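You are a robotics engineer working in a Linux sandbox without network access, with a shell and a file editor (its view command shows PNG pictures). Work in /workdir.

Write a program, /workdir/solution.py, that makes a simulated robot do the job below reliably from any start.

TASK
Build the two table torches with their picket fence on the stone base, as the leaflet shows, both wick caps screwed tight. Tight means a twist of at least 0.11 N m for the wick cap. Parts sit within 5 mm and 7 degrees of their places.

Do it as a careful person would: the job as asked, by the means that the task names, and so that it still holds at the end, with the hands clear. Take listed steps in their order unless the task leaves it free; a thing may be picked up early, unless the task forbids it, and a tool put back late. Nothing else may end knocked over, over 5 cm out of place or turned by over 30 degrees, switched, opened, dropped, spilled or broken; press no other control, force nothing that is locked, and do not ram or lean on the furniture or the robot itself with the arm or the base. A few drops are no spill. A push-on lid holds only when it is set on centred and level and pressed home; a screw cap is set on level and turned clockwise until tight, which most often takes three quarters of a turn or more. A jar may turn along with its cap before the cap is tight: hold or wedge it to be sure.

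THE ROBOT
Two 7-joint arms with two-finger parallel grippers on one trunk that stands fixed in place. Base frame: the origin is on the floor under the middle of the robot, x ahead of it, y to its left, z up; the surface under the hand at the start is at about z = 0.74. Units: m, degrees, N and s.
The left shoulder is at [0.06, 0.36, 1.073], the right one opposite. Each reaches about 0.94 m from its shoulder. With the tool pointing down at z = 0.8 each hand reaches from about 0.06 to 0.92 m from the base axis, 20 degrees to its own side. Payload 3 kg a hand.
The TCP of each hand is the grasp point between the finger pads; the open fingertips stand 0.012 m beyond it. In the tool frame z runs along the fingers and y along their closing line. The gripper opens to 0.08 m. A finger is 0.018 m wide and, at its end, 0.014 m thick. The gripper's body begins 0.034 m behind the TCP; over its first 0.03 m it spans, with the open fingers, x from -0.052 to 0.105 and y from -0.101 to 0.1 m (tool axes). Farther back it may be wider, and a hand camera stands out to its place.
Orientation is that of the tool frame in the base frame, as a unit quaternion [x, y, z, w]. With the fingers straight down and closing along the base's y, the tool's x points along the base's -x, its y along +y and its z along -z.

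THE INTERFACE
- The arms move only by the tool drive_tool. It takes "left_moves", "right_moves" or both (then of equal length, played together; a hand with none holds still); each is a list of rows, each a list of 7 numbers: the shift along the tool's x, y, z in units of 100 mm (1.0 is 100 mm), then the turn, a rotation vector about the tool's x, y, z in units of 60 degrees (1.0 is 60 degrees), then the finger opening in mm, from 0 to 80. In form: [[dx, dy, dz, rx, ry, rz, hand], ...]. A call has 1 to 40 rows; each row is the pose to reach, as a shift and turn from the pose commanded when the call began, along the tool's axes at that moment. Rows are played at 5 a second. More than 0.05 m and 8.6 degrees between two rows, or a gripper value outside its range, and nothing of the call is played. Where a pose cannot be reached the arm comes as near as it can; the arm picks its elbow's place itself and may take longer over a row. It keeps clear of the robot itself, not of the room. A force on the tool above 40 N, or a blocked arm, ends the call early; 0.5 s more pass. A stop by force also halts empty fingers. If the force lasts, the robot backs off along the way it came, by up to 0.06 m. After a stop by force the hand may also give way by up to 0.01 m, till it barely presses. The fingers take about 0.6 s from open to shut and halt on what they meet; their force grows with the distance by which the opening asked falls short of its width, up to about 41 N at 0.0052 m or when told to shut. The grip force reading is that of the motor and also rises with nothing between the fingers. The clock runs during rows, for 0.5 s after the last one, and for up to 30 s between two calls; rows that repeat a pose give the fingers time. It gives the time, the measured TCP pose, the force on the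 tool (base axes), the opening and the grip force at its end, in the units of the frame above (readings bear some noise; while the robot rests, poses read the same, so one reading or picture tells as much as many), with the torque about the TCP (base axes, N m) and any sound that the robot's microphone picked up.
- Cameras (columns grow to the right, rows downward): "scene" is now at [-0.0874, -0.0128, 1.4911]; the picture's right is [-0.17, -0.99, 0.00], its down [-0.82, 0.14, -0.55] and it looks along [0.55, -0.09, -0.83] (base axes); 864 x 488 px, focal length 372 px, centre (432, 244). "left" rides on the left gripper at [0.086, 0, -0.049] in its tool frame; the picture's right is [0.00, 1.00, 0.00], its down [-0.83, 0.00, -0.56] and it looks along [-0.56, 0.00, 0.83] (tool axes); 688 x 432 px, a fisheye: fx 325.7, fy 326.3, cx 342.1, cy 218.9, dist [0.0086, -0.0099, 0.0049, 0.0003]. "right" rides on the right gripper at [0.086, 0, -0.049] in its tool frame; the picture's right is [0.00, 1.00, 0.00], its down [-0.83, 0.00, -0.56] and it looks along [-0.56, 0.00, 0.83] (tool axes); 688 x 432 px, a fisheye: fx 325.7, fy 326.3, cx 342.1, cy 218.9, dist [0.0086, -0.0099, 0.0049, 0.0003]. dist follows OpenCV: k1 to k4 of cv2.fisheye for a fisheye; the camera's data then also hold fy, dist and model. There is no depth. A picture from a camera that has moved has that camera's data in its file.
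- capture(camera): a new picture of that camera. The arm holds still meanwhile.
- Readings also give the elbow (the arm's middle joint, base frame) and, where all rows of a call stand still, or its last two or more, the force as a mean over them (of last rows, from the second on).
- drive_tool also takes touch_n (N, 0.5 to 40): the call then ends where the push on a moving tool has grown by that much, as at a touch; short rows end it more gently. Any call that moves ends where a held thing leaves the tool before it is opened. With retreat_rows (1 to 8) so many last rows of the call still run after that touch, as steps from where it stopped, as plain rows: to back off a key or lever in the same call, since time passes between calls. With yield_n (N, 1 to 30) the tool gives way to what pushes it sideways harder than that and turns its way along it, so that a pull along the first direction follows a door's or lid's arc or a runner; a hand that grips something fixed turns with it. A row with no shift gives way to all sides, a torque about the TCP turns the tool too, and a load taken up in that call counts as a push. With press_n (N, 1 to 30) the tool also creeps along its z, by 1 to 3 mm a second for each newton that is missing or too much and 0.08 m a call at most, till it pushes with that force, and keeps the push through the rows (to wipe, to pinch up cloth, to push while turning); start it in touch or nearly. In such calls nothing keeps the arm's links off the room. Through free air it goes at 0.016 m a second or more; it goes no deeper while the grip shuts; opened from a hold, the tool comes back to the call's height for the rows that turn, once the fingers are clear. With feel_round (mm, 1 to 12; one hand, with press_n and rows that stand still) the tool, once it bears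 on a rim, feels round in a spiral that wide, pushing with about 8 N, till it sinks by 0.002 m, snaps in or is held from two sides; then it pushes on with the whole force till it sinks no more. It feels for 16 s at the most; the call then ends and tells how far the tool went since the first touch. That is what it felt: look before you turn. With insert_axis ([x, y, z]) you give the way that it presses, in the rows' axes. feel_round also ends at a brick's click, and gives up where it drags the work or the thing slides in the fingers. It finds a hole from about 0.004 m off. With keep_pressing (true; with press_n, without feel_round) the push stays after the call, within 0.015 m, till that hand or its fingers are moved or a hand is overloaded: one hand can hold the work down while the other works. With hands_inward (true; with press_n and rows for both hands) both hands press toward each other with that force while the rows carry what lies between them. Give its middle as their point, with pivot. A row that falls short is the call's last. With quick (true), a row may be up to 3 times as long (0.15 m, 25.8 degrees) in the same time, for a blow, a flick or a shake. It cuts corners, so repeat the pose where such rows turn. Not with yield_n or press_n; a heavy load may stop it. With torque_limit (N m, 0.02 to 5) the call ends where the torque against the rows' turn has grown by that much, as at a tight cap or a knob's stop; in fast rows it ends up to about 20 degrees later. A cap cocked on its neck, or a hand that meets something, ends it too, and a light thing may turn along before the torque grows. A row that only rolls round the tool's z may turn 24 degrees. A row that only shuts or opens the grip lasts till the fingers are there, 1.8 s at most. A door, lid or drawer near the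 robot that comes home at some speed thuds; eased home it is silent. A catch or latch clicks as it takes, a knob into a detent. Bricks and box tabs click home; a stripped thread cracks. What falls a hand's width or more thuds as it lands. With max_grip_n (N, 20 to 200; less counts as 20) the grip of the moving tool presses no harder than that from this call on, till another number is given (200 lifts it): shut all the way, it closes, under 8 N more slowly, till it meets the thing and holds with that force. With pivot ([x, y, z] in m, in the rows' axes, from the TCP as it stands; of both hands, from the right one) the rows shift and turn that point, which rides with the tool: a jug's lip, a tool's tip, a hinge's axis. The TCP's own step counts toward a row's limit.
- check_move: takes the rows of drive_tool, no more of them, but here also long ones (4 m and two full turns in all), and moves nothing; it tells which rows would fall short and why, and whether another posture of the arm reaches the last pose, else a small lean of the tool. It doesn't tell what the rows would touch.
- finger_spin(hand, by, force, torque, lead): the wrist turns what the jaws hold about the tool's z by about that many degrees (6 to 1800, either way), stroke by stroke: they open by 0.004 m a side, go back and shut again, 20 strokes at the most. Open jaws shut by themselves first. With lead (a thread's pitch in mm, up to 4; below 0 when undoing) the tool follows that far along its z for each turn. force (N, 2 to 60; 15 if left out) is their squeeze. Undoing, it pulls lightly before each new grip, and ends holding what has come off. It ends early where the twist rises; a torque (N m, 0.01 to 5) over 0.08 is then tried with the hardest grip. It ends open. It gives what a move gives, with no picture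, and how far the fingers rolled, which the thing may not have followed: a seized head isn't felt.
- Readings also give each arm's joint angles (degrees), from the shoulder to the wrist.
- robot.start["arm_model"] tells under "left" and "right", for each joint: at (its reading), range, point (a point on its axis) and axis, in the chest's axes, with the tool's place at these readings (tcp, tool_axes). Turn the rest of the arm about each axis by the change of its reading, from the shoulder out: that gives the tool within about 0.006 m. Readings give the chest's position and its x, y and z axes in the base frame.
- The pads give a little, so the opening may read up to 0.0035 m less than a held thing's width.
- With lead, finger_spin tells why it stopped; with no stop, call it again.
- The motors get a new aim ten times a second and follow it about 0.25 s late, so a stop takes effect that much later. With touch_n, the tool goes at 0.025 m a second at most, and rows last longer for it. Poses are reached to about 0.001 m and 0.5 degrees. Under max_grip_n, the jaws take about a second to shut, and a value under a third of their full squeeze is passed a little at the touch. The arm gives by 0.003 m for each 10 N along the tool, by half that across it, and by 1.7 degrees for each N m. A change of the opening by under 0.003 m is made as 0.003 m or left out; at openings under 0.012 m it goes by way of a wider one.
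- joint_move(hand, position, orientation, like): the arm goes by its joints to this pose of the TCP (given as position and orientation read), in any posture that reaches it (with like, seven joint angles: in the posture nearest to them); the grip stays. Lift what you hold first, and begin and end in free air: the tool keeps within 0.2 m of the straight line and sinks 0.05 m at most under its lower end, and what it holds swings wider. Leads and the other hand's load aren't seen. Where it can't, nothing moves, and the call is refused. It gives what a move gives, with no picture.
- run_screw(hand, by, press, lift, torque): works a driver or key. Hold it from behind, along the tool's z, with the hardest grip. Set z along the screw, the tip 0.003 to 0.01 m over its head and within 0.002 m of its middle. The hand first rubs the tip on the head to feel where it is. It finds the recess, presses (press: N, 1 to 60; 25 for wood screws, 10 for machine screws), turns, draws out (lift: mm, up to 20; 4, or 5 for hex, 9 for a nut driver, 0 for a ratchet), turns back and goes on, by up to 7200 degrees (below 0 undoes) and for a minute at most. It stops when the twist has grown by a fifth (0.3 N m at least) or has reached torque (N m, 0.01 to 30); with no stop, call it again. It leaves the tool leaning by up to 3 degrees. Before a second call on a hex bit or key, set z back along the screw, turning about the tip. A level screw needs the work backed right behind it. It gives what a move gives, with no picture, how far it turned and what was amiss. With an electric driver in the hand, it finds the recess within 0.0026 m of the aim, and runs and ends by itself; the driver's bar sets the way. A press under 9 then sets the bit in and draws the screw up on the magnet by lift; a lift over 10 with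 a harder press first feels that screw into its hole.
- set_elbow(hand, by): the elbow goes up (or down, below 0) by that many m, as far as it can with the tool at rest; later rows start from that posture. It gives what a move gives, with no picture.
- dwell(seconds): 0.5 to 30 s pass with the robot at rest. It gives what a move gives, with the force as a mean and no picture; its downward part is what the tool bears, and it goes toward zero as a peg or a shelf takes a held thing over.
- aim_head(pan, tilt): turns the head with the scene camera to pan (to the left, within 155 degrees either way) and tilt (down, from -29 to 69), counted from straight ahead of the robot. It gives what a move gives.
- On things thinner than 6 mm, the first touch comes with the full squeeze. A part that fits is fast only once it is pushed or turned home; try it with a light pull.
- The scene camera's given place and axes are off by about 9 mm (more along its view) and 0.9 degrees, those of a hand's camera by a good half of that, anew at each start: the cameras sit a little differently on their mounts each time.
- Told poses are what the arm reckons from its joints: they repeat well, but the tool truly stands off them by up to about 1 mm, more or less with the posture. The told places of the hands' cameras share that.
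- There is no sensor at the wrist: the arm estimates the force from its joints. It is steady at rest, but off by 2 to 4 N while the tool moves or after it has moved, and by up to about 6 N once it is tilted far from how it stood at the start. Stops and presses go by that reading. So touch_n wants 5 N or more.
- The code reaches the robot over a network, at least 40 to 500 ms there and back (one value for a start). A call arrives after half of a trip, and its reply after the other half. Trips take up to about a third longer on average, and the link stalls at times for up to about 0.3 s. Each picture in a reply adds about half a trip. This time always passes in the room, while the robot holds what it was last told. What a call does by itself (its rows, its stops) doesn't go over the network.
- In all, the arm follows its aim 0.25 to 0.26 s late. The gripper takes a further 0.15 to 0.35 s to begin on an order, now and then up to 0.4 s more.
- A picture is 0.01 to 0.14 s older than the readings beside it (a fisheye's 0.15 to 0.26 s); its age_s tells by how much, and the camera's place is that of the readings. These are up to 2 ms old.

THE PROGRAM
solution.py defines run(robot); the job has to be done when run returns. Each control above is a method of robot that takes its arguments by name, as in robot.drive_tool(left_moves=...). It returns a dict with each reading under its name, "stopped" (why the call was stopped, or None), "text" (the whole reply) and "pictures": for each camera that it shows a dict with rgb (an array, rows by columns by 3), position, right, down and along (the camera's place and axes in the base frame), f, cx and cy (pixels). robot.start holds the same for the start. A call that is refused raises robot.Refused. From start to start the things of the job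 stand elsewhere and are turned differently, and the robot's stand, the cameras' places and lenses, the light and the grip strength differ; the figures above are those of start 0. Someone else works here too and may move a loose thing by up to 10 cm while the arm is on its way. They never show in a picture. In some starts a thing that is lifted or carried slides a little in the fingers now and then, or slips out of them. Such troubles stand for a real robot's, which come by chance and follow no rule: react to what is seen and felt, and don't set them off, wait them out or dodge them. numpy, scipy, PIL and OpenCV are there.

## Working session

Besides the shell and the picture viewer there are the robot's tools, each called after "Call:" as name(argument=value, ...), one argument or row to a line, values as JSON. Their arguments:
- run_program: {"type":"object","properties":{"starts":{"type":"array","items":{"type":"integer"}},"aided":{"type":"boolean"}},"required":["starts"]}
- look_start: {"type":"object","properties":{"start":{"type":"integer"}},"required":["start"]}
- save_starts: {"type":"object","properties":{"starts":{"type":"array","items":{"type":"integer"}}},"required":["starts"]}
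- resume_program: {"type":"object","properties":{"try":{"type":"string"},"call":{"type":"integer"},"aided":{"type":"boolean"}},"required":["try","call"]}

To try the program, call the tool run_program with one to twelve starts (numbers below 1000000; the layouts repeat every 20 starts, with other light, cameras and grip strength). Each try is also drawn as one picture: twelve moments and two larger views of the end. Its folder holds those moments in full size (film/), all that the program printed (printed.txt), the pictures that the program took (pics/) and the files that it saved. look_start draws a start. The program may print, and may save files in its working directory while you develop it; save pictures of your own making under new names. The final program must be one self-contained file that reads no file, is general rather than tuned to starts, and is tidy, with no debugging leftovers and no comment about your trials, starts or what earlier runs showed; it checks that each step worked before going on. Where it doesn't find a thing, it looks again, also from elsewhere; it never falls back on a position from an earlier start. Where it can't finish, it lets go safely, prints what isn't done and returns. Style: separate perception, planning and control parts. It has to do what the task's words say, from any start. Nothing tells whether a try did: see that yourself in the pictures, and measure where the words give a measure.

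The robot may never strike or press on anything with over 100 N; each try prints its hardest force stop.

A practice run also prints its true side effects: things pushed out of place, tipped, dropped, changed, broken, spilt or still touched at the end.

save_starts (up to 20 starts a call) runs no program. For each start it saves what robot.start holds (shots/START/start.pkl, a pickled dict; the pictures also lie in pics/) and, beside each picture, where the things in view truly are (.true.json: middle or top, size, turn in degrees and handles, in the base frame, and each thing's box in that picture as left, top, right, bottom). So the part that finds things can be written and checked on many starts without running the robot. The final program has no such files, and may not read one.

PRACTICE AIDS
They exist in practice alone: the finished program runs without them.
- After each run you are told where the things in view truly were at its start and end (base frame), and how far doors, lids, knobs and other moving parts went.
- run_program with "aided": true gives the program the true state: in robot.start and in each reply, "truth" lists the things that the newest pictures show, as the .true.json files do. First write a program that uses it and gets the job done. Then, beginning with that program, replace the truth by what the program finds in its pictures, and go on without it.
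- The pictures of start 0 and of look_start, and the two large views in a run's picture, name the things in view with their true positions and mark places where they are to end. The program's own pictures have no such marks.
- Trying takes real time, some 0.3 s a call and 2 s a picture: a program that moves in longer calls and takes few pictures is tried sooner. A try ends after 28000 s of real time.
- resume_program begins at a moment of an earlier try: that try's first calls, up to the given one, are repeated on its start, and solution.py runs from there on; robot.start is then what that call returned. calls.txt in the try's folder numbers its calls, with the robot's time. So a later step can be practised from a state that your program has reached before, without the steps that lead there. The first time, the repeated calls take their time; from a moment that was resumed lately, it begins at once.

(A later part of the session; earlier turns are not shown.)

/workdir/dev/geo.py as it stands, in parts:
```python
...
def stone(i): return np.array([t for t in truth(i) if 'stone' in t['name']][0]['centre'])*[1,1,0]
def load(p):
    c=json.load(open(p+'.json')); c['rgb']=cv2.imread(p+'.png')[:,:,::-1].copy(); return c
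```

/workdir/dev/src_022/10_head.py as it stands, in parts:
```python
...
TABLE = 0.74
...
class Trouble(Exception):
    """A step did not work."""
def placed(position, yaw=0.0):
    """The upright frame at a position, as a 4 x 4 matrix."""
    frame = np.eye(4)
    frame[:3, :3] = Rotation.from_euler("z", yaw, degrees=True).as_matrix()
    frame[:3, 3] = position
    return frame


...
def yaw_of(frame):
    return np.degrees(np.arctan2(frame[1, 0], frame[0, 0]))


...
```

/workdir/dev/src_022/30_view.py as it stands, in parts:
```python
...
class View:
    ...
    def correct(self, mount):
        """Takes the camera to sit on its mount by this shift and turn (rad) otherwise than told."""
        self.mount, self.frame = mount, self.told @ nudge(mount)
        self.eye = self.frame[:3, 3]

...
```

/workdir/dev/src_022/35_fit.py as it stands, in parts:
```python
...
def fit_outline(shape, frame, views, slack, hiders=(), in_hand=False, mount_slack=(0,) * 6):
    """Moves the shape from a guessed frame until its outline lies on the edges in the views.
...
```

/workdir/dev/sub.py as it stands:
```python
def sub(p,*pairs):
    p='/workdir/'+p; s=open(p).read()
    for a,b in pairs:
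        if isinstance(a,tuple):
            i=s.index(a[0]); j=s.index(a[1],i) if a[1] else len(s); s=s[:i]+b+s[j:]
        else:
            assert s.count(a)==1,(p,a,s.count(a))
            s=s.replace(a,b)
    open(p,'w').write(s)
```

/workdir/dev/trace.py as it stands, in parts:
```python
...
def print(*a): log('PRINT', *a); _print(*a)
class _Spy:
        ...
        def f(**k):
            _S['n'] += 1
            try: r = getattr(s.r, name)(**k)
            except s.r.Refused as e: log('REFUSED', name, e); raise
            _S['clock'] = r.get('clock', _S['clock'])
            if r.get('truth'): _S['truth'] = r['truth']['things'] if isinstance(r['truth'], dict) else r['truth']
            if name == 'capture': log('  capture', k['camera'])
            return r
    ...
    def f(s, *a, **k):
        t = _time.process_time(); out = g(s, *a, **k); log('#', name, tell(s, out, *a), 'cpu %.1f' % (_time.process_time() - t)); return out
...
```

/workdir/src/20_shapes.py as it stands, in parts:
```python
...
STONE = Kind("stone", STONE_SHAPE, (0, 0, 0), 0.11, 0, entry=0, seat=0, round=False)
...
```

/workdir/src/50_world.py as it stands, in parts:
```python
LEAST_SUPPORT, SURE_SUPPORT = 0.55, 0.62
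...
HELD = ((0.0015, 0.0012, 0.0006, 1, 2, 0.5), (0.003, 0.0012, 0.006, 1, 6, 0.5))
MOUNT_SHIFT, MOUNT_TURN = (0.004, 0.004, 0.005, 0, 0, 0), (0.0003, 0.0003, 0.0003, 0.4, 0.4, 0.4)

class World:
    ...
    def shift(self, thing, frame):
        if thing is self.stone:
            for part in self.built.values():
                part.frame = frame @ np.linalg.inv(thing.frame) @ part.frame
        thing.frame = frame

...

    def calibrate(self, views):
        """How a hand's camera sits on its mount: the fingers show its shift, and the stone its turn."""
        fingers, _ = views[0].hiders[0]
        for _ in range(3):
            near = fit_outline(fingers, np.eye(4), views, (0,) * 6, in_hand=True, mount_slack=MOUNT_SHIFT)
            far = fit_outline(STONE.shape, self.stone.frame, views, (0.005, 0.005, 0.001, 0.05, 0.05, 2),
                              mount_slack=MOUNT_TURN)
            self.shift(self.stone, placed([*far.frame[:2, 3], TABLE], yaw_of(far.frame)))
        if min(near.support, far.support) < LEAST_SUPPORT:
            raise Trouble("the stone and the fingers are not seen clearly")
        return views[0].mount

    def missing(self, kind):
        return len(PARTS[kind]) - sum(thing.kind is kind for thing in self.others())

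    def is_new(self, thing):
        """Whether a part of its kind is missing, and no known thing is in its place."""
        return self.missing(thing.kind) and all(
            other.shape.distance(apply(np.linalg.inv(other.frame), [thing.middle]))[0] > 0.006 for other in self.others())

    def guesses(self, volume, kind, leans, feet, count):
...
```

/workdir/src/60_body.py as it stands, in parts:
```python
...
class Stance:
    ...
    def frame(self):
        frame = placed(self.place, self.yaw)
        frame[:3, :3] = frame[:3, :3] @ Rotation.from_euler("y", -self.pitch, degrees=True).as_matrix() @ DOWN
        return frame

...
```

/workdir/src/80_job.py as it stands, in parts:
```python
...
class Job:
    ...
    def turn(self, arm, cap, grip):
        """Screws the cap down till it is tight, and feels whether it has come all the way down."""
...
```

View /workdir/view/a.png

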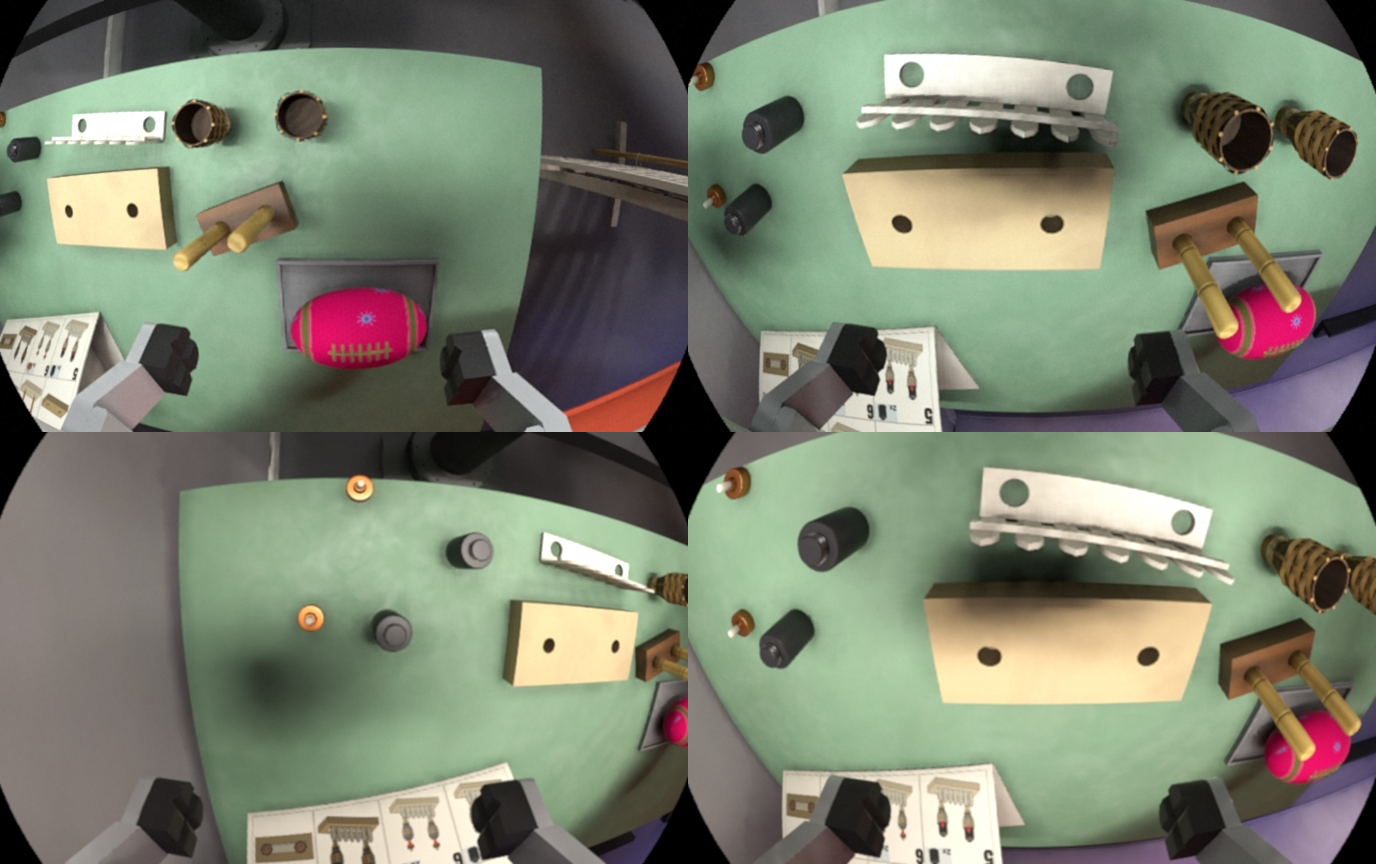

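```bash
cd /workdir/dev; cat t_cal.py; python3 - <<'EOF'
import glob,json,numpy as np
np.set_printoptions(precision=1,suppress=True,linewidth=200)
M=[]
for r in sorted(glob.glob('/workdir/runs/02[123]*')):
    F=[f for f in json.load(open(r+'/fits.json')) if any(f['mount'])]
    if len(F)>=12:
        for k in (5,11): M.append(np.r_[np.array(F[k]['mount'][:3])*1000,np.degrees(F[k]['mount'][3:]),F[k-1]['support']*100,F[k]['support']*100])
M=np.array(M); print(len(M)); print(M.mean(0),M.std(0),np.abs(M).max(0),np.sort(M[:,6])[:8],sep='\n')
EOF
```

```text
from show import *
import lib
np.set_printoptions(precision=1)
_f=fit_outline; S=[]
def spy(*a,**k): f=_f(*a,**k); S.append(f); return f
lib.fit_outline=spy
for run in sum((sorted(glob.glob('/workdir/runs/'+p)) for p in sys.argv[1:]),[]):
    C=[(int(l[1:].split()[0]),l.split()[-1]) for l in open(run+'/log.txt') if '  capture' in l and 'scene' not in l][:10]; F=json.load(open(run+'/fits.json'))
    c=np.array([.05*round(F[2]['frame'][0][3]/.05),.03 if F[2]['frame'][1][3]>0 else -.02,TABLE]); w=World(); w.stone=Thing(STONE,placed(c+[.003,-.003,0])); out=[]; M=[]
    for h in SIDES:
        V=[getview(run,n,{}) for n,q in C if q==h]; m=w.calibrate(V); M.append(m.tolist()); out+=[h[0],'%.2f %.2f'%(S[-2].support,S[-1].support),m[:3]*1000,np.degrees(m[3:]),'err',(S[-1].frame[:3,3]-c)*1000]
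    print(run[-9:],*out); json.dump(M,open(run+'/mount.json','w'))
44
[-0.2  0.8 -0.5 -0.   0.1  0.1 70.6 93.7]
[ 3.3  3.1  5.4  0.3  0.4  0.3 12.4  9.5]
[ 9.1  7.7 12.9  0.6  1.   1.  80.5 98.8]
[28.8 41.1 46.4 50.  50.4 52.7 53.2 54.3]
```

```bash
cd /workdir/dev; rm -f ../runs/02[23]*/mount.json; python3 - <<'EOF'
from sub import sub
sub('src/50_world.py',
(('    def calibrate(self, views):','    def missing(self'),'''    def calibrate(self, views):
        """How a hand's camera sits on its mount: the fingers show its shift, and the stone its turn."""
        def fit_fingers(shown, mount):
            for view in shown:
                view.correct(mount)
            return fit_outline(shown[0].hiders[0][0], np.eye(4), shown, (0,) * 6, in_hand=True, mount_slack=MOUNT_SHIFT)

        trials = [(fit_fingers(views[1:3], np.r_[shift, 0, 0, 0]).support, views[1].mount) for shift in MOUNT_GUESSES]
        mount = max(trials, key=lambda trial: trial[0])[1]
        for _ in range(3):
            near = fit_fingers(views, mount)
            far = fit_outline(STONE.shape, self.stone.frame, views, (0.005, 0.005, 0.001, 0.05, 0.05, 2),
                              mount_slack=MOUNT_TURN)
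            self.shift(self.stone, placed([*far.frame[:2, 3], TABLE], yaw_of(far.frame)))
            mount = views[0].mount
        if min(near.support, far.support) < LEAST_SUPPORT:
            raise Trouble("the stone and the fingers are not seen clearly")
        return mount

'''),
('MOUNT_SHIFT, MOUNT_TURN = (0.004, 0.004, 0.005, 0, 0, 0),','MOUNT_GUESSES = list(product((-0.007, 0, 0.007), (-0.007, 0, 0.007), (-0.01, 0, 0.01)))\nMOUNT_SHIFT, MOUNT_TURN = (0.003, 0.003, 0.004, 0, 0, 0),'))
EOF
python3 - <<'EOF'
import glob,json,numpy as np
np.set_printoptions(precision=1,suppress=True,linewidth=200)
for r in sorted(glob.glob('/workdir/runs/02[23]*')):
    F=[f for f in json.load(open(r+'/fits.json')) if any(f['mount'])]
    print(r[-9:],*[('%.2f %.2f'%(F[k-1]['support'],F[k]['support']),np.array(F[k]['mount'][:3])*1000) for k in (5,11)])
EOF
time python3 t_cal.py '022*' '023*' | cut -c1-170; rm -f ../runs/02[23]*/mount.json
```

```text
_start200 ('0.70 0.97', array([-4.2,  4.7, -2. ])) ('0.79 0.97', array([ 2.6, -4.3, -4.5]))
_start203 ('0.80 0.97', array([2.5, 1.6, 1.3])) ('0.74 0.98', array([-1.1,  3.4, -2.5]))
_start204 ('0.80 0.95', array([ 5.3, -0.1,  2. ])) ('0.76 0.97', array([1.1, 2.6, 4.7]))
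_start207 ('0.79 0.92', array([-2.5,  1. ,  1.6])) ('0.74 0.88', array([-2.1,  0.2, -7.9]))
_start209 ('0.73 0.95', array([-4.2,  3.9,  1.1])) ('0.80 0.95', array([ 2.2, -0.5,  0.6]))
_start210 ('0.76 0.93', array([ 1.7, -1.9, -6.9])) ('0.70 0.96', array([  3.1,  -0.4, -12.9]))
_start215 ('0.79 0.96', array([-2.1,  1.4,  9.1])) ('0.74 0.93', array([-0.3,  1.5, 12.3]))
_start218 ('0.78 0.96', array([3.2, 3.3, 1.6])) ('0.81 0.98', array([-1.9, -4.4,  6.4]))
_start301 ('0.78 0.96', array([-2.6,  5.8,  1. ])) ('0.66 0.97', array([ 2.6,  7.3, -2.6]))
_start303 ('0.80 0.96', array([ 9.1, -0.3,  5. ])) ('0.29 0.35', array([-3.7,  2. , -6.1]))
_start306 ('0.81 0.96', array([ 0.5, -3.6,  5.6])) ('0.80 0.99', array([-0.5,  1. ,  8. ]))
_start312 ('0.78 0.95', array([ 4.1,  0.9, -6.4])) ('0.78 0.99', array([-4.3,  1.5,  5.8]))
_start313 ('0.71 0.95', array([ 4.5,  5.6, -4.5])) ('0.75 0.96', array([ 3.3,  2.2, -1.2]))
_start317 ('0.80 0.98', array([-1.6, -2.5,  6.6])) ('0.78 0.99', array([-5. ,  2.7,  3.2]))
_start200 l 0.71 0.97 [-4.3  4.7 -2. ] [-0.4  0.6  0.9] err [ 0.6 -0.4  0.6] r 0.79 0.97 [ 2.6 -4.2 -4.6] [-0.3  0.2 -0. ] err [0.1 0.6 0.8]
_start203 l 0.82 0.97 [2.4 1.7 1.3] [0.4 0.3 0.1] err [ 0.1  0.  -0.4] r 0.76 0.98 [-1.1  3.4 -2.5] [ 0.1  0.1 -0. ] err [0.2 0.1 0.3]
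_start204 l 0.81 0.95 [ 5.5 -0.1  1.9] [ 0.2  0.4 -0. ] err [ 0.1 -0.7  0.2] r 0.78 0.96 [1.3 2.7 4.7] [-0.1  0.1 -0.1] err [-0.3 -0.6  0.1]
_start207 l 0.80 0.92 [-2.4  1.1  1.5] [-0.4  0.4 -0.2] err [ 0.  -0.6 -0.8] r 0.75 0.90 [-2.1  0.2 -7.9] [ 0.2  0.  -0.1] err [0.1 1.4 1. ]
_start209 l 0.75 0.96 [-4.3  3.9  1.1] [-0.5  0.  -0.5] err [0.5 0.3 0.2] r 0.79 0.95 [ 2.1 -0.4  0.6] [0.1 0.4 0.3] err [0.3 1.4 0.6]
_start210 l 0.79 0.93 [ 1.9 -1.7 -7. ] [-0.5  0.2  0.2] err [ 0.1  0.7 -0.1] r 0.71 0.97 [  3.3  -0.3 -13. ] [-0.1  0.7 -0.4] err [0.1 1.  0.5]
_start215 l 0.81 0.96 [-2.3  1.5  9.1] [-0.3  0.3  0.2] err [ 0.  -0.2 -0.4] r 0.77 0.94 [-0.3  1.6 12.1] [-0.1 -0.4  0.4] err [-0.1 -0.6  0. ]
_start218 l 0.76 0.96 [3.5 3.5 1.6] [-0.2  0.3  0.6] err [ 1.1 -0.6  0.4] r 0.80 0.98 [-1.6 -4.2  6.2] [ 0.2 -0.8 -0. ] err [ 0.2 -0.4  0.5]
_start301 l 0.78 0.96 [-2.6  5.9  1. ] [ 0.4 -0.2 -0.1] err [-0.5  0.1 -0.4] r 0.69 0.98 [ 2.6  7.4 -2.7] [-0.2  0.3  0.1] err [-0.1  0.6  0. ]
_start303 l 0.80 0.96 [ 8.9 -0.2  4.9] [ 0.4 -0.4 -0.3] err [ 0.2 -0.5 -0.1] r 0.87 0.91 [ 1.  -2.  16.8] [ 0.6  0.4 -0.3] err [-0.3 -0.2  0.2]
_start306 l 0.82 0.96 [ 0.5 -3.5  5.6] [ 0.3  0.1 -0.2] err [ 0.1 -0.3  0.1] r 0.80 0.99 [-0.4  1.1  8. ] [0.  0.6 0.2] err [-0.1  0.2  0.3]
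_start312 l 0.78 0.95 [ 4.1  1.1 -6.5] [-0.1 -0.5 -0.1] err [ 0.4  0.7 -0.5] r 0.78 0.99 [-4.4  1.7  5.7] [-0.4  0.1  0.4] err [0.3 0.5 0.5]
_start313 l 0.73 0.95 [ 4.5  5.6 -4.5] [0.2 0.7 0. ] err [-1.1  0.4 -0.9] r 0.76 0.96 [ 3.4  2.2 -1.3] [-0.1 -0.7 -0. ] err [-0.2  0.6  0.3]
_start317 l 0.80 0.97 [-1.7 -2.5  6.5] [0.  0.6 0.8] err [-0.3 -0.4 -0.2] r 0.79 0.98 [-5.2  2.7  3.2] [-0.2  0.  -0.2] err [-0.2 -0.6 -0.2]
real	1m7.157s
user	1m55.915s
sys	0m0.963s
```

```bash
cd /workdir && ls && wc -l src/* && cat src/10* src/20* src/30*
```

```text
__pycache__
build.sh
dev
pics
runs
shots
solution.py
src
start0
view
   64 src/10_head.py
  237 src/20_shapes.py
   97 src/30_view.py
  117 src/35_fit.py
   86 src/40_search.py
  171 src/50_world.py
  182 src/60_body.py
  305 src/65_plan.py
  161 src/70_control.py
  391 src/80_job.py
 1811 total
"""Builds the two table torches and their picket fence on the stone base.

The steps follow the leaflet: canes into the stone, fence over the canes, baskets on the
canes, canisters into the baskets, wick caps on and tight. Lengths are in m, angles in
degrees. The parts of this file: shapes, perception, planning, control, the job.
"""
from collections import Counter
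from contextlib import suppress
from dataclasses import dataclass, replace
from functools import cache, cached_property, partial
from itertools import product

import cv2
import numpy as np
from scipy.ndimage import binary_erosion, binary_opening
from scipy.spatial import ConvexHull, KDTree
from scipy.spatial.distance import cdist
from scipy.spatial.transform import Rotation

cv2.setNumThreads(1)

TABLE = 0.74
UP = np.array([0.0, 0.0, 1.0])


class Trouble(Exception):
    """A step did not work."""


def placed(position, yaw=0.0):
    """The upright frame at a position, as a 4 x 4 matrix."""
    frame = np.eye(4)
    frame[:3, :3] = Rotation.from_euler("z", yaw, degrees=True).as_matrix()
    frame[:3, 3] = position
    return frame


def nudge(change):
    """The frame for a shift and a turn (a rotation vector in rad)."""
    frame = placed(change[:3])
    frame[:3, :3] = Rotation.from_rotvec(change[3:]).as_matrix()
    return frame


def apply(frame, points):
    return np.asarray(points) @ frame[:3, :3].T + frame[:3, 3]


def yaw_of(frame):
    return np.degrees(np.arctan2(frame[1, 0], frame[0, 0]))


def lean_of(frame):
    return np.degrees(np.arccos(np.clip(frame[2, 2], -1, 1)))


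def wrapped(angle):
    return (angle + 180) % 360 - 180


def length(vectors):
    return np.linalg.norm(vectors, axis=-1)


# ======================================================================== shapes


def ring(radius, z, x=0.0, y=0.0, count=40):
    turn = np.linspace(0, 2 * np.pi, count, endpoint=False)
    return np.c_[x + radius * np.cos(turn), y + radius * np.sin(turn), np.full(count, z)]


def lathe(*profile):
    """A convex round body from (radius, height) pairs."""
    return np.concatenate([ring(radius, z) for radius, z in profile])


def block(xs, ys, zs):
    return np.array([(x, y, z) for x in xs for y in ys for z in zs], float)


def trace(corners, spacing):
    """Evenly spaced points and their directions along a closed line."""
    steps = np.roll(corners, -1, axis=0) - corners
    sizes = length(steps)
    ends = np.cumsum(sizes)
    at = np.arange(spacing / 2, ends[-1], spacing)
    i = np.searchsorted(ends, at)
    directions = steps[i] / sizes[i, None]
    return corners[i] + directions * (at - ends[i] + sizes[i])[:, None], directions


class Shape:
    """A thing as convex pieces, and further edges that show on it. Its origin is under its foot."""

    def __init__(self, colour, pieces, edges=(), spacing=0.002):
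        self.colour, self.pieces, self.edges, self.spacing = colour, pieces, list(edges), spacing
        self.faces = [np.unique(ConvexHull(piece).equations.round(7), axis=0) for piece in pieces]
        self.corners = np.concatenate(pieces)
        self.height = self.corners[:, 2].max()

    def moved(self, frame):
        return Shape(self.colour, [apply(frame, piece) for piece in self.pieces],
                     [apply(frame, edge) for edge in self.edges], self.spacing)

    def distance(self, points):
        """About how far the points are outside the thing; below 0 inside."""
        return np.min([(points @ f[:, :3].T + f[:, 3]).max(axis=1) for f in self.faces], axis=0)

    @cached_property
    def balls(self):
        """Small balls (x, y, z, radius) that line the surface from within."""
        axes = [np.arange(low + 0.002, high, 0.008) for low, high in zip(self.corners.min(0), self.corners.max(0))]
        points = np.stack(np.meshgrid(*axes), axis=-1).reshape(-1, 3)
        sparse = np.unique(np.round(self.corners / 0.005), axis=0, return_index=True)[1]
        balls = np.r_[np.c_[points, -self.distance(points)], np.c_[self.corners[sparse], 0 * sparse]]
        return balls[(balls[:, 3] >= 0) & (balls[:, 3] < 0.008)]

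    def hides(self, eye, points, skin=0.0004):
        """Which of the points lie behind the thing as seen from the eye."""
        hidden = np.zeros(len(points), bool)
        for faces in self.faces:
            rate = (points - eye) @ faces[:, :3].T
            reach = -(faces[:, :3] @ eye + faces[:, 3] + skin) / np.where(rate == 0, 1e-12, rate)
            enters = np.where(rate < 0, reach, 0).max(axis=1)
            leaves = np.where(rate >= 0, reach, 1).min(axis=1)
            hidden |= enters < np.minimum(leaves, 1)
        return hidden

    def outline(self, eye):
        """Points and directions of the edges that can be seen from the eye."""
        along = self.corners.mean(axis=0) - eye
        axes = np.linalg.svd(along[None])[2]
        lines = list(self.edges)
        for piece in self.pieces:
            seen = (piece - eye) @ axes.T
            flat = (seen[:, 1:] / seen[:, :1]).astype(np.float32)
            lines.append(piece[cv2.convexHull(flat, returnPoints=False)[:, 0]])
        traces = [trace(line, self.spacing) for line in lines]
        points, directions = (np.concatenate(part) for part in zip(*traces))
        shown = ~self.hides(eye, points)
        return points[shown], directions[shown]


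HOLE_Y = 0.07
STONE_TOP = 0.036
STONE_SHAPE = Shape(
    "sand", [block((-0.055, 0.055), (-0.12, 0.12), (0, STONE_TOP))],
    [block((-0.055, 0.055), (-0.12, 0.12), (STONE_TOP,))[[0, 1, 3, 2]]]
    + [ring(0.0106, STONE_TOP, y=y) for y in (-HOLE_Y, HOLE_Y)], spacing=0.003)


CANE_SHAPE = Shape("bamboo", [lathe((0.0083, 0), (0.01, 0.0037), (0.01, 0.1363), (0.0083, 0.14))])

# What a cane stands in, be it its holder or the stone.
SOCKET_SHAPE = Shape("sand", [lathe((0.018, -0.006), (0.018, 0.026))])

WALL_X = -0.019
PLATE_TOP = 0.008
PICKET = ((0.009, 0), (0.009, 0.0634), (0.0059, 0.072), (0, 0.0785))
FENCE_SHAPE = Shape(
    "white",
    [block((WALL_X, 0.019), (-0.095, 0.095), (0, PLATE_TOP)),
     block((WALL_X, -0.0147), (-0.095, 0.095), (0.0465, 0.0558))]
    + [np.concatenate([block((-0.023, WALL_X), (y - half, y + half), (z,)) for half, z in PICKET])
       for y in 0.028 * np.arange(-3, 4)],
    [ring(0.0112, PLATE_TOP, y=y) for y in (-HOLE_Y, HOLE_Y)], spacing=0.003)

BASKET_SHAPE = Shape(
    "wicker",
    [lathe((0.0149, 0), (0.0149, 0.02)), lathe((0.016, 0.011), (0.016, 0.018)),
     lathe((0.0158, 0.0207), (0.026, 0.0455), (0.0262, 0.0815), (0.0234, 0.088))],
    [ring(0.022, 0.088)])

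CANISTER_SHAPE = Shape(
    "black",
    [lathe((0.0196, 0), (0.021, 0.0019), (0.021, 0.0528), (0.0196, 0.055)),
     lathe((0.0126, 0.05), (0.0126, 0.0622), (0.0114, 0.065))])

CAP_SHAPE = Shape(
    "copper",
    [lathe((0.0151, 0), (0.016, 0.0005), (0.016, 0.0135), (0.014, 0.015)),
     lathe((0.0046, 0.0192), (0.0051, 0.0304), (0.0035, 0.033))],
    [ring(0.0153, 0.0142)], spacing=0.0015)

# A finger's pad, tip, shank and root as seen along the tool's x: y from its inner face, and z.
FINGER = (((0.0002, 0.0089), (0.009, 0.0089), (0.009, -0.0063), (0.0002, -0.0063)),
          ((0.009, 0.0089), (0.014, 0.0089), (0.014, -0.0063), (0.009, -0.0063)),
          ((0.008, -0.0066), (0.0155, -0.0066), (0.026, -0.0225), (0.0183, -0.0225)),
          ((0.013, -0.0235), (0.026, -0.0235), (0.026, -0.036), (0.013, -0.036)))


@cache
def fingers_shape(opening):
    """Both fingers, in the tool's frame."""
    return Shape("black", [np.array([(x, side * (opening / 2 + y), z) for x in (-0.0088, 0.0088) for y, z in piece])
                           for side in (-1, 1) for piece in FINGER])


@dataclass(frozen=True)
class Kind:
    """A kind of part and how it is handled. Heights count from the table."""
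    name: str
    shape: Shape
    grip: tuple             # where the fingers take it, in its own frame
    width: float            # between the fingers
    opening: float          # of the fingers round it
    entry: float            # the height at which it begins to go onto its seat
    seat: float
    stands: float = 0.0     # the height of its foot where it is laid out
    round: bool = True
    lies: tuple = ()        # the leans at which it rests when it has fallen over
    handles: tuple = ()     # how far from its foot the fingers may take it then
    most_tip: float = 90.0  # how far the hand turns it up to stand it; 0 if it goes straight to its seat


STONE = Kind("stone", STONE_SHAPE, (0, 0, 0), 0.11, 0, entry=0, seat=0, round=False)
CANE = Kind("cane", CANE_SHAPE, (0, 0, 0.122), 0.0192, 0.044, entry=STONE_TOP, seat=0.008, stands=0.006,
            lies=(90,), handles=(0.115, 0.07, 0.025))
FENCE = Kind("fence", FENCE_SHAPE, (-0.021, 0, 0.07), 0.0036, 0.03, entry=0.148, seat=STONE_TOP, round=False)
BASKET = Kind("basket", BASKET_SHAPE, (0, 0, 0.070), 0.052, 0.075, entry=0.148, seat=0.126,
              lies=(76, 90), handles=(0.068, 0.01))
CANISTER = Kind("canister", CANISTER_SHAPE, (0, 0, 0.054), 0.0406, 0.064, entry=0.214, seat=0.1715,
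                lies=(90,), handles=(0.043, 0.0325), most_tip=85)
CAP = Kind("cap", CAP_SHAPE, (0, 0, 0.018), 0.031, 0.054, entry=0.2365, seat=0.2335,
           lies=(123,), handles=(0.011,), most_tip=0)
TORCHES = {"left": HOLE_Y, "right": -HOLE_Y}
# The parts in the leaflet's order, with their seats along the stone.
PARTS = {kind: TORCHES if kind.round else {"picket": 0.0} for kind in (CANE, FENCE, BASKET, CANISTER, CAP)}
GOES_ON = {FENCE: CANE, BASKET: CANE, CANISTER: BASKET, CAP: CANISTER}
CAP_TIGHT = 0.2265
LOWEST_GRIP = 0.018


@dataclass(eq=False)
class Thing:
    kind: Kind
    frame: np.ndarray

    @property
    def shape(self):
        return self.kind.shape

    @property
    def place(self):
        return self.frame[:3, 3]

    @property
    def middle(self):
        return apply(self.frame, self.shape.height / 2 * UP)

    @property
    def lowest(self):
        """The height of its lowest point over the table."""
        return apply(self.frame, self.shape.corners)[:, 2].min() - TABLE

    @property
    def fallen(self):
        return self.kind.round and lean_of(self.frame) > 8

    @property
    def heading(self):
        """The way its foot points if it has fallen; else the way its x points, if that matters."""
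        if self.fallen:
            return np.degrees(np.arctan2(-self.frame[1, 2], -self.frame[0, 2]))
        return 0.0 if self.kind.round else yaw_of(self.frame)

    def grips(self):
        """The points at which the fingers may take it."""
        points = apply(self.frame, np.outer(self.kind.handles, UP) if self.fallen else [self.kind.grip])
        return np.maximum(points, (-np.inf, -np.inf, TABLE + LOWEST_GRIP))

    def balls(self):
        return np.c_[apply(self.frame, self.shape.balls[:, :3]), self.shape.balls[:, 3]]

    def upright(self):
        """The thing as it stands on the table once it has settled on its foot."""
        return Thing(self.kind, placed([*self.middle[:2], TABLE], yaw_of(self.frame)))

    def set_on(self, spot, turn=0.0, tip=0.0):
        """The thing as it touches the table with its middle over a spot, turned about the vertical and tipped up."""
        hinge = np.cross(self.frame[:3, 2], UP)
        tipped = nudge(np.r_[0, 0, 0, np.radians(tip) * hinge / max(length(hinge), 1e-9)])
        there = Thing(self.kind, placed([*spot[:2], TABLE], turn) @ tipped @ placed(-self.middle) @ self.frame)
        there.frame[2, 3] -= there.lowest
        return there

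    def span(self, tool):
        """How far a tool's fingers have to be apart to pass on both sides of it."""
        balls = Thing(self.kind, np.linalg.inv(tool) @ self.frame).balls()
        between = balls[np.abs(balls[:, 0]) - balls[:, 3] < 0.012]
        return 2 * (np.abs(between[:, 1]) + between[:, 3]).max(initial=0)

    def gripped(self, tool):
        """Its frame from a tool once the fingers have set it square and centred it."""
        frame = np.linalg.inv(tool) @ self.frame
        axis = frame[:3, 2]
        if abs(axis[1]) < 0.7:
            frame = nudge(np.r_[0, 0, 0, Rotation.align_vectors(axis * (1, 0, 1), axis)[0].as_rotvec()]) @ frame
            frame[1, 3] -= apply(frame, self.kind.grip)[1]
        return frame
# ======================================================================== perception


# Bounds on log(R/G), log(G/B) and log(G), each counted from the table's own colour.
COLOURS = {
    "table": ((-0.15, 0.17), (-0.045, 0.11), (-1.6, 0.7)),
    "sand": ((0.22, 0.38), (-0.02, 0.17), (-0.85, 1.0)),
    "white": ((0.07, 0.28), (-0.24, -0.02), (-0.65, 1.2)),
    "bamboo": ((0.27, 0.50), (0.18, 0.60), (-1.0, 0.6)),
    "wicker": ((0.25, 0.53), (-0.08, 0.42), (-3.5, -0.35)),
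    "black": ((0.05, 0.30), (-0.28, -0.04), (-2.5, -0.7)),
    "copper": ((0.36, 0.85), (0.05, 0.70), (-1.3, 0.7)),
    "orange": ((0.90, 2.00), (-0.05, 0.70), (-1.8, 0.4)),
}
BIT = {name: 1 << i for i, name in enumerate(COLOURS)}
FINGER_ROW = 305
HAND_CAMERA = (0.086, 0, -0.049)


class View:
    """One picture, with the place and lens of its camera. A hand's camera is placed by the tool's frame."""

    def __init__(self, picture, tool=None, hiders=()):
        self.rgb = np.ascontiguousarray(picture["rgb"], np.uint8)
        self.told = np.eye(4)
        self.told[:3, :3] = np.array([picture["right"], picture["down"], picture["along"]]).T
        self.told[:3, 3] = picture["position"] if tool is None else apply(tool, HAND_CAMERA)
        self.focal = np.array([picture["f"], picture.get("fy", picture["f"])])
        self.centre = np.array([picture["cx"], picture["cy"]])
        self.fisheye = picture.get("dist")
        self.tool, self.hiders = tool, list(hiders)
        self.correct(np.zeros(6))

    @cached_property
    def smooth(self):
        return cv2.GaussianBlur(self.rgb.astype(np.float32), (0, 0), 0.6)

    @cached_property
    def colours(self):
        """For each pixel, the bits of the colours that it may have."""
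        red, green, blue = cv2.split(np.log(cv2.GaussianBlur(self.rgb.astype(np.float32), (0, 0), 1) + 6))
        tones = cv2.merge([red - green, green - blue, green])
        table = (tones[..., 0] < -0.12) & (tones[..., 1] > 0.06)
        if table.any():
            tones -= np.median(tones[table], axis=0)
        bits = sum(cv2.inRange(tones, *np.transpose(bounds)) & BIT[name] for name, bounds in COLOURS.items())
        bits[self.rgb[..., 0] > 248] = BIT["sand"] | BIT["white"] | BIT["copper"] | BIT["bamboo"]
        return bits

    def colours_at(self, points):
        """The colour bits at the points, and which of the points are in clear view."""
        pixels = self.project(points)
        shown = self.shows(pixels)
        columns, rows = np.moveaxis(np.rint(pixels * shown[..., None]).astype(int), -1, 0)
        bits = self.colours[rows, columns] * shown
        if self.tool is not None:
            bits[rows >= FINGER_ROW] &= BIT["table"]
            shown &= (rows < FINGER_ROW) | (bits > 0)
        return bits, shown

    def correct(self, mount):
        """Takes the camera to sit on its mount by this shift and turn (rad) otherwise than told."""
        self.mount, self.frame = mount, self.told @ nudge(mount)
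        self.eye = self.frame[:3, 3]

    def project(self, points):
        """Pixels of points in the base frame; far outside the picture for points behind it."""
        seen = (points - self.eye.astype(points.dtype)) @ self.frame[:3, :3].astype(points.dtype)
        across, depth = seen[..., :2], seen[..., 2]
        if self.fisheye is None:
            scale = 1 / np.maximum(depth, 1e-4)
        else:
            radius = np.hypot(across[..., 0], across[..., 1]) + 1e-9
            angle = np.arctan2(radius, depth)
            scale = angle * np.polyval([*self.fisheye[::-1], 1], np.minimum(angle**2, 2)) / radius
        return (across * scale[..., None] * self.focal + self.centre).astype(points.dtype)

    def shows(self, pixels, border=2):
        size = np.array(self.rgb.shape[1::-1])
        inside = ((pixels >= border) & (pixels < size - 1 - border)).all(axis=-1)
        if self.fisheye is not None:
            inside &= length((pixels - self.centre) / self.focal) < 1.05
        return inside

    def edge_strength(self, pixels, normals, reach):
        """How sharply the colour changes at each half pixel along the normals."""
        steps = np.arange(-2 * reach - 2, 2 * reach + 3) / 2
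        spots = pixels[:, None] + steps[:, None] * normals[:, None]
        along = normals[:, None, ::-1] * [1, -1]
        colour = sum(sample(self.smooth, spots + k * along) for k in (-1, 0, 1)) / 3
        change = length(colour[:, 4:] - colour[:, :-4])
        level = length(colour[:, 4:] + colour[:, :-4]) / 2
        return change / np.sqrt(level + 30) * self.shows(spots[:, 2:-2])


def sample(image, pixels):
    return cv2.remap(image, pixels.astype(np.float32), None, cv2.INTER_LINEAR)
```

```bash
cd /workdir && cat src/35* src/40*
```

```text
@dataclass
class Fit:
    frame: np.ndarray
    support: float


def edge_rows(shape, frame, view, hiders, axes):
    """The shape's outline in a view: pixels, normals, and how far they move along the normals
    as the thing is nudged in the frame of the axes (6 columns) or the camera in its own (6 more)."""
    points, directions = shape.outline(apply(np.linalg.inv(frame), view.eye))
    world = apply(frame, points)
    pixels = view.project(world)
    tangents = view.project(apply(frame, points + 1e-4 * directions)) - pixels
    broadside = length(tangents) * length(world - view.eye) / (1e-4 * view.focal[0])
    keep = view.shows(pixels) & (np.diff(np.floor(np.cumsum(broadside)), prepend=0) > 0)
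    for other, place in [*hiders, *(hider for hider in view.hiders if hider[0] is not shape)]:
        back = np.linalg.inv(place)
        keep &= ~other.hides(apply(back, view.eye), apply(back, world), skin=-0.001)
    world, pixels, tangents = world[keep], pixels[keep], tangents[keep]
    normals = tangents[:, ::-1] * [1, -1] / length(tangents)[:, None]
    slope = np.stack([((view.project(world + 1e-5 * axis) - pixels) * normals).sum(axis=1) / 1e-5
                      for axis in np.eye(3)], axis=1)
    columns = [np.c_[slope @ f[:3, :3], np.cross(world - f[:3, 3], slope) @ f[:3, :3]]
               for f in (axes, view.frame)]
    return pixels, normals, np.c_[columns[0], -columns[1]]


def worth(rows):
    """Weights that sum to 1, and favour the outline's points that tell what few others tell."""
    leverage = (rows * np.linalg.solve(rows.T @ rows + np.eye(rows.shape[1]), rows.T).T).sum(axis=1)
    return leverage / leverage.sum()


def vote(strength, slopes, slack):
    """Of many trial nudges, the one that lays the outline on the most edges."""
    reach = strength.shape[1] // 2
    score = cv2.GaussianBlur(np.minimum(strength, 2.5), (0, 1), 2.0)
    rows, weights = np.arange(len(score)), worth(slopes * slack)
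    random = np.random.default_rng(0)
    best = np.zeros(len(slack))
    for spread in (1.0, 0.4, 0.15):
        trials = best + random.normal(size=(500, len(slack))) * slack * spread
        trials[0] = best
        moves = np.clip(np.rint(2 * trials @ slopes.T).astype(int), -reach, reach) + reach
        unlikely = 0.01 * ((trials / np.maximum(slack, 1e-9)) ** 2).sum(axis=1)
        best = trials[(score[rows, moves] @ weights - unlikely).argmax()]
    return best


def nearest_edges(strength, spread):
    """For each row the offset in pixels of the strong edge near its middle, and its strength."""
    offsets = (np.arange(strength.shape[1]) - strength.shape[1] // 2) / 2
    left, middle, right = strength[:, :-2], strength[:, 1:-1], strength[:, 2:]
    peaks = np.where((middle >= left) & (middle > right), middle, 0)
    rows = np.arange(len(peaks))
    i = (peaks * np.exp(-0.5 * (offsets[1:-1] / spread) ** 2)).argmax(axis=1)
    left, middle, right = left[rows, i], middle[rows, i], right[rows, i]
    between = (right - left) / np.maximum(2 * (2 * middle - left - right), 1e-6)
    return offsets[1:-1][i] + np.clip(between, -0.5, 0.5) / 2, peaks[rows, i]


def fit_outline(shape, frame, views, slack, hiders=(), in_hand=False, mount_slack=(0,) * 6):
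    """Moves the shape from a guessed frame until its outline lies on the edges in the views.

    slack tells how far off the guess may be: shifts along and turns about level axes at its foot.
    With in_hand the frame and the slack count from the tool. With mount_slack the views' camera
    is fitted too, and left corrected.
    """
    def moved(by):
        return axes @ nudge(by) @ np.linalg.inv(axes) @ frame

    axes = np.eye(4) if in_hand else placed(frame[:3, 3], yaw_of(frame))
    slack = np.r_[slack, mount_slack] * np.tile([1, 1, 1, *[np.pi / 180] * 3], 2)
    change, support, mount = np.zeros(12), 0.0, views[0].mount
    for spread in (None, 2.5, 1.5, 1.0, 1.0):
        now = moved(change[:6])
        rows = []
        for view in views:
            if any(mount_slack):
                view.correct(mount + change[6:])
            base = view.tool if in_hand else np.eye(4)
            rows.append(edge_rows(shape, base @ now, view, hiders, base @ axes @ nudge(change[:6])))
        slopes = np.concatenate([row[2] for row in rows])
        if len(slopes) < 20:
            return Fit(frame, 0.0)
        reach = 6 if spread else int(np.clip(3 * length(slopes * slack).max(), 6, 60))
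        strength = np.concatenate([view.edge_strength(*row[:2], reach)
                                   for view, row in zip(views, rows) if len(row[0])])
        if spread is None:
            change = vote(strength, slopes, slack)
            continue
        offsets, peaks = nearest_edges(strength, 1.5 * spread)
        step, scaled = np.zeros(12), slopes * slack
        for _ in range(5):
            misses = offsets - slopes @ step
            weights = np.minimum(peaks, 1.5) / (1 + (1.5 * misses / spread) ** 2) ** 2 / 6
            pull = scaled.T @ (weights * offsets) - change / np.maximum(slack, 1e-9)
            step = slack * np.linalg.solve(scaled.T * weights @ scaled + np.eye(12), pull)
        change = change + step
        support = worth(scaled) @ ((np.abs(misses) < 0.9 + 0.0003 * length(slopes[:, :3])) & (peaks > 0.5))
    return Fit(moved(change[:6]), support)


def locate(shape, frame, views, slacks, hiders=(), in_hand=False):
    """The fit within the first slack, or within a further one if that is distinctly better."""
    best = None
    for slack in slacks:
        fit = fit_outline(shape, frame, views, slack, hiders, in_hand)
        if best is None or fit.support > best.support + 0.08:
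            best = fit
        if best.support > 0.9:
            break
    return best


CELL = 0.005
LEVEL = 0.01
LOW_LEVELS = 4
PARASOL_RIM = TABLE + 0.28


class Volume:
    """What colours the views show for each cell of a box of space over the table."""

    def __init__(self, views, middle, reach, height):
        xs, ys = (np.arange(c - r, c + r, CELL, dtype=np.float32) for c, r in zip(middle, reach))
        self.ground = np.stack(np.meshgrid(xs, ys, indexing="ij"), axis=-1)
        self.heights = np.arange(LEVEL / 2, height, LEVEL)
        self.bits = np.zeros((len(views), len(self.heights), len(xs), len(ys)), np.uint8)
        self.seen = np.zeros(self.bits.shape[1:], np.uint8)
        for k, height in enumerate(self.heights):
            points = np.dstack([self.ground, np.full(self.seen[k].shape, TABLE + height, np.float32)])
            for i, view in enumerate(views):
                self.bits[i, k], shown = view.colours_at(points)
                self.seen[k] += shown

    def count(self, colour):
        return (self.bits & BIT[colour] > 0).sum(axis=0, dtype=np.uint8)

    def share(self, colour):
        return self.count(colour) / np.maximum(self.seen, 1).astype(np.float32)

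    def table(self):
        """Which cells lie over the table."""
        green = cv2.morphologyEx(np.uint8(self.share("table")[0] > 0.5), cv2.MORPH_OPEN, np.ones((5, 5), np.uint8))
        mask = np.zeros_like(green)
        if green.any():
            cv2.fillConvexPoly(mask, cv2.convexHull(cv2.findNonZero(green)), 1)
        return mask > 0

    def matches(self, shape, yaws, foot=0.0, count=4):
        """The frames at which the shape is most filled with its colour and has the table around it."""
        contrast = self.share(shape.colour) - self.share("table")
        radius = length(shape.corners[:, :2]).max()
        half = int(radius / CELL) + 4
        steps = np.arange(-half, half + 1) * CELL
        levels = np.flatnonzero(self.heights < foot + shape.height + 0.015)
        z, x, y = np.meshgrid(self.heights[levels] - foot, steps, steps, indexing="ij")
        distance = shape.distance(np.c_[x.ravel(), y.ravel(), z.ravel()]).reshape(x.shape)
        inside = np.clip(0.5 - distance / CELL, 0, 1)
        around = (distance > 0.005) & (distance < 0.016)
        weights = inside / inside.sum() - 0.8 * around / around.sum()
        scores = np.zeros((len(yaws), *self.ground.shape[:2]), np.float32)
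        for score, yaw in zip(scores, yaws):
            turn = cv2.getRotationMatrix2D((half, half), float(yaw), 1)
            for k in levels:
                score += cv2.filter2D(contrast[k], -1, cv2.warpAffine(weights[k], turn, weights[k].shape))
        scores[:, ~binary_erosion(self.table(), iterations=3)] = -1
        found = []
        for _ in range(count):
            i, *cell = np.unravel_index(scores.argmax(), scores.shape)
            place = self.ground[tuple(cell)]
            found.append((float(scores.max()), placed([*place, TABLE + foot], yaws[i])))
            alike = np.abs(wrapped(np.asarray(yaws) - yaws[i])) < 45
            scores[alike[:, None, None] & (length(self.ground - place) < 0.035)] = -1
        return found

    def clutter(self):
        """Points on whatever stands on the table: where no view sees through to the table's top.

        Thin columns are left out: they are gaps between things into which no view reached.
        """
        solid = np.logical_and.accumulate(self.count("table") == 0, axis=0)
        solid &= np.logical_or.accumulate(binary_erosion(self.table(), iterations=3)) & (self.seen[0] >= 2)
        solid = solid[:, ::2, ::2]
        solid[LOW_LEVELS:] = binary_opening(solid[LOW_LEVELS:], np.ones((1, 5, 5)))
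        k, i, j = np.nonzero(solid & ~binary_erosion(solid, border_value=1))
        return np.c_[self.ground[2 * i, 2 * j], TABLE + self.heights[k]]


def parasol_points(views):
    """Points on the rim of the parasol that reaches over the table, and on its canopy."""
    xs, ys = np.meshgrid(np.arange(0.3, 1.4, CELL), np.arange(-0.7, 0.9, CELL))
    plane = np.dstack([xs, ys, np.full(xs.shape, PARASOL_RIM)])
    orange = sum(view.colours_at(plane)[0] & BIT["orange"] > 0 for view in views)
    inner = cv2.morphologyEx(np.uint8(orange > 0), cv2.MORPH_OPEN, np.ones((9, 9), np.uint8)) > 0
    if not inner.any():
        return np.zeros((0, 3))
    corners = plane[inner][ConvexHull(plane[inner][:, :2]).vertices]
    rim, directions = trace(corners, 0.012)
    return np.concatenate([rim + rise * (np.cross(UP, directions) + UP) for rise in (0, 0.02, 0.04, 0.06)])
```

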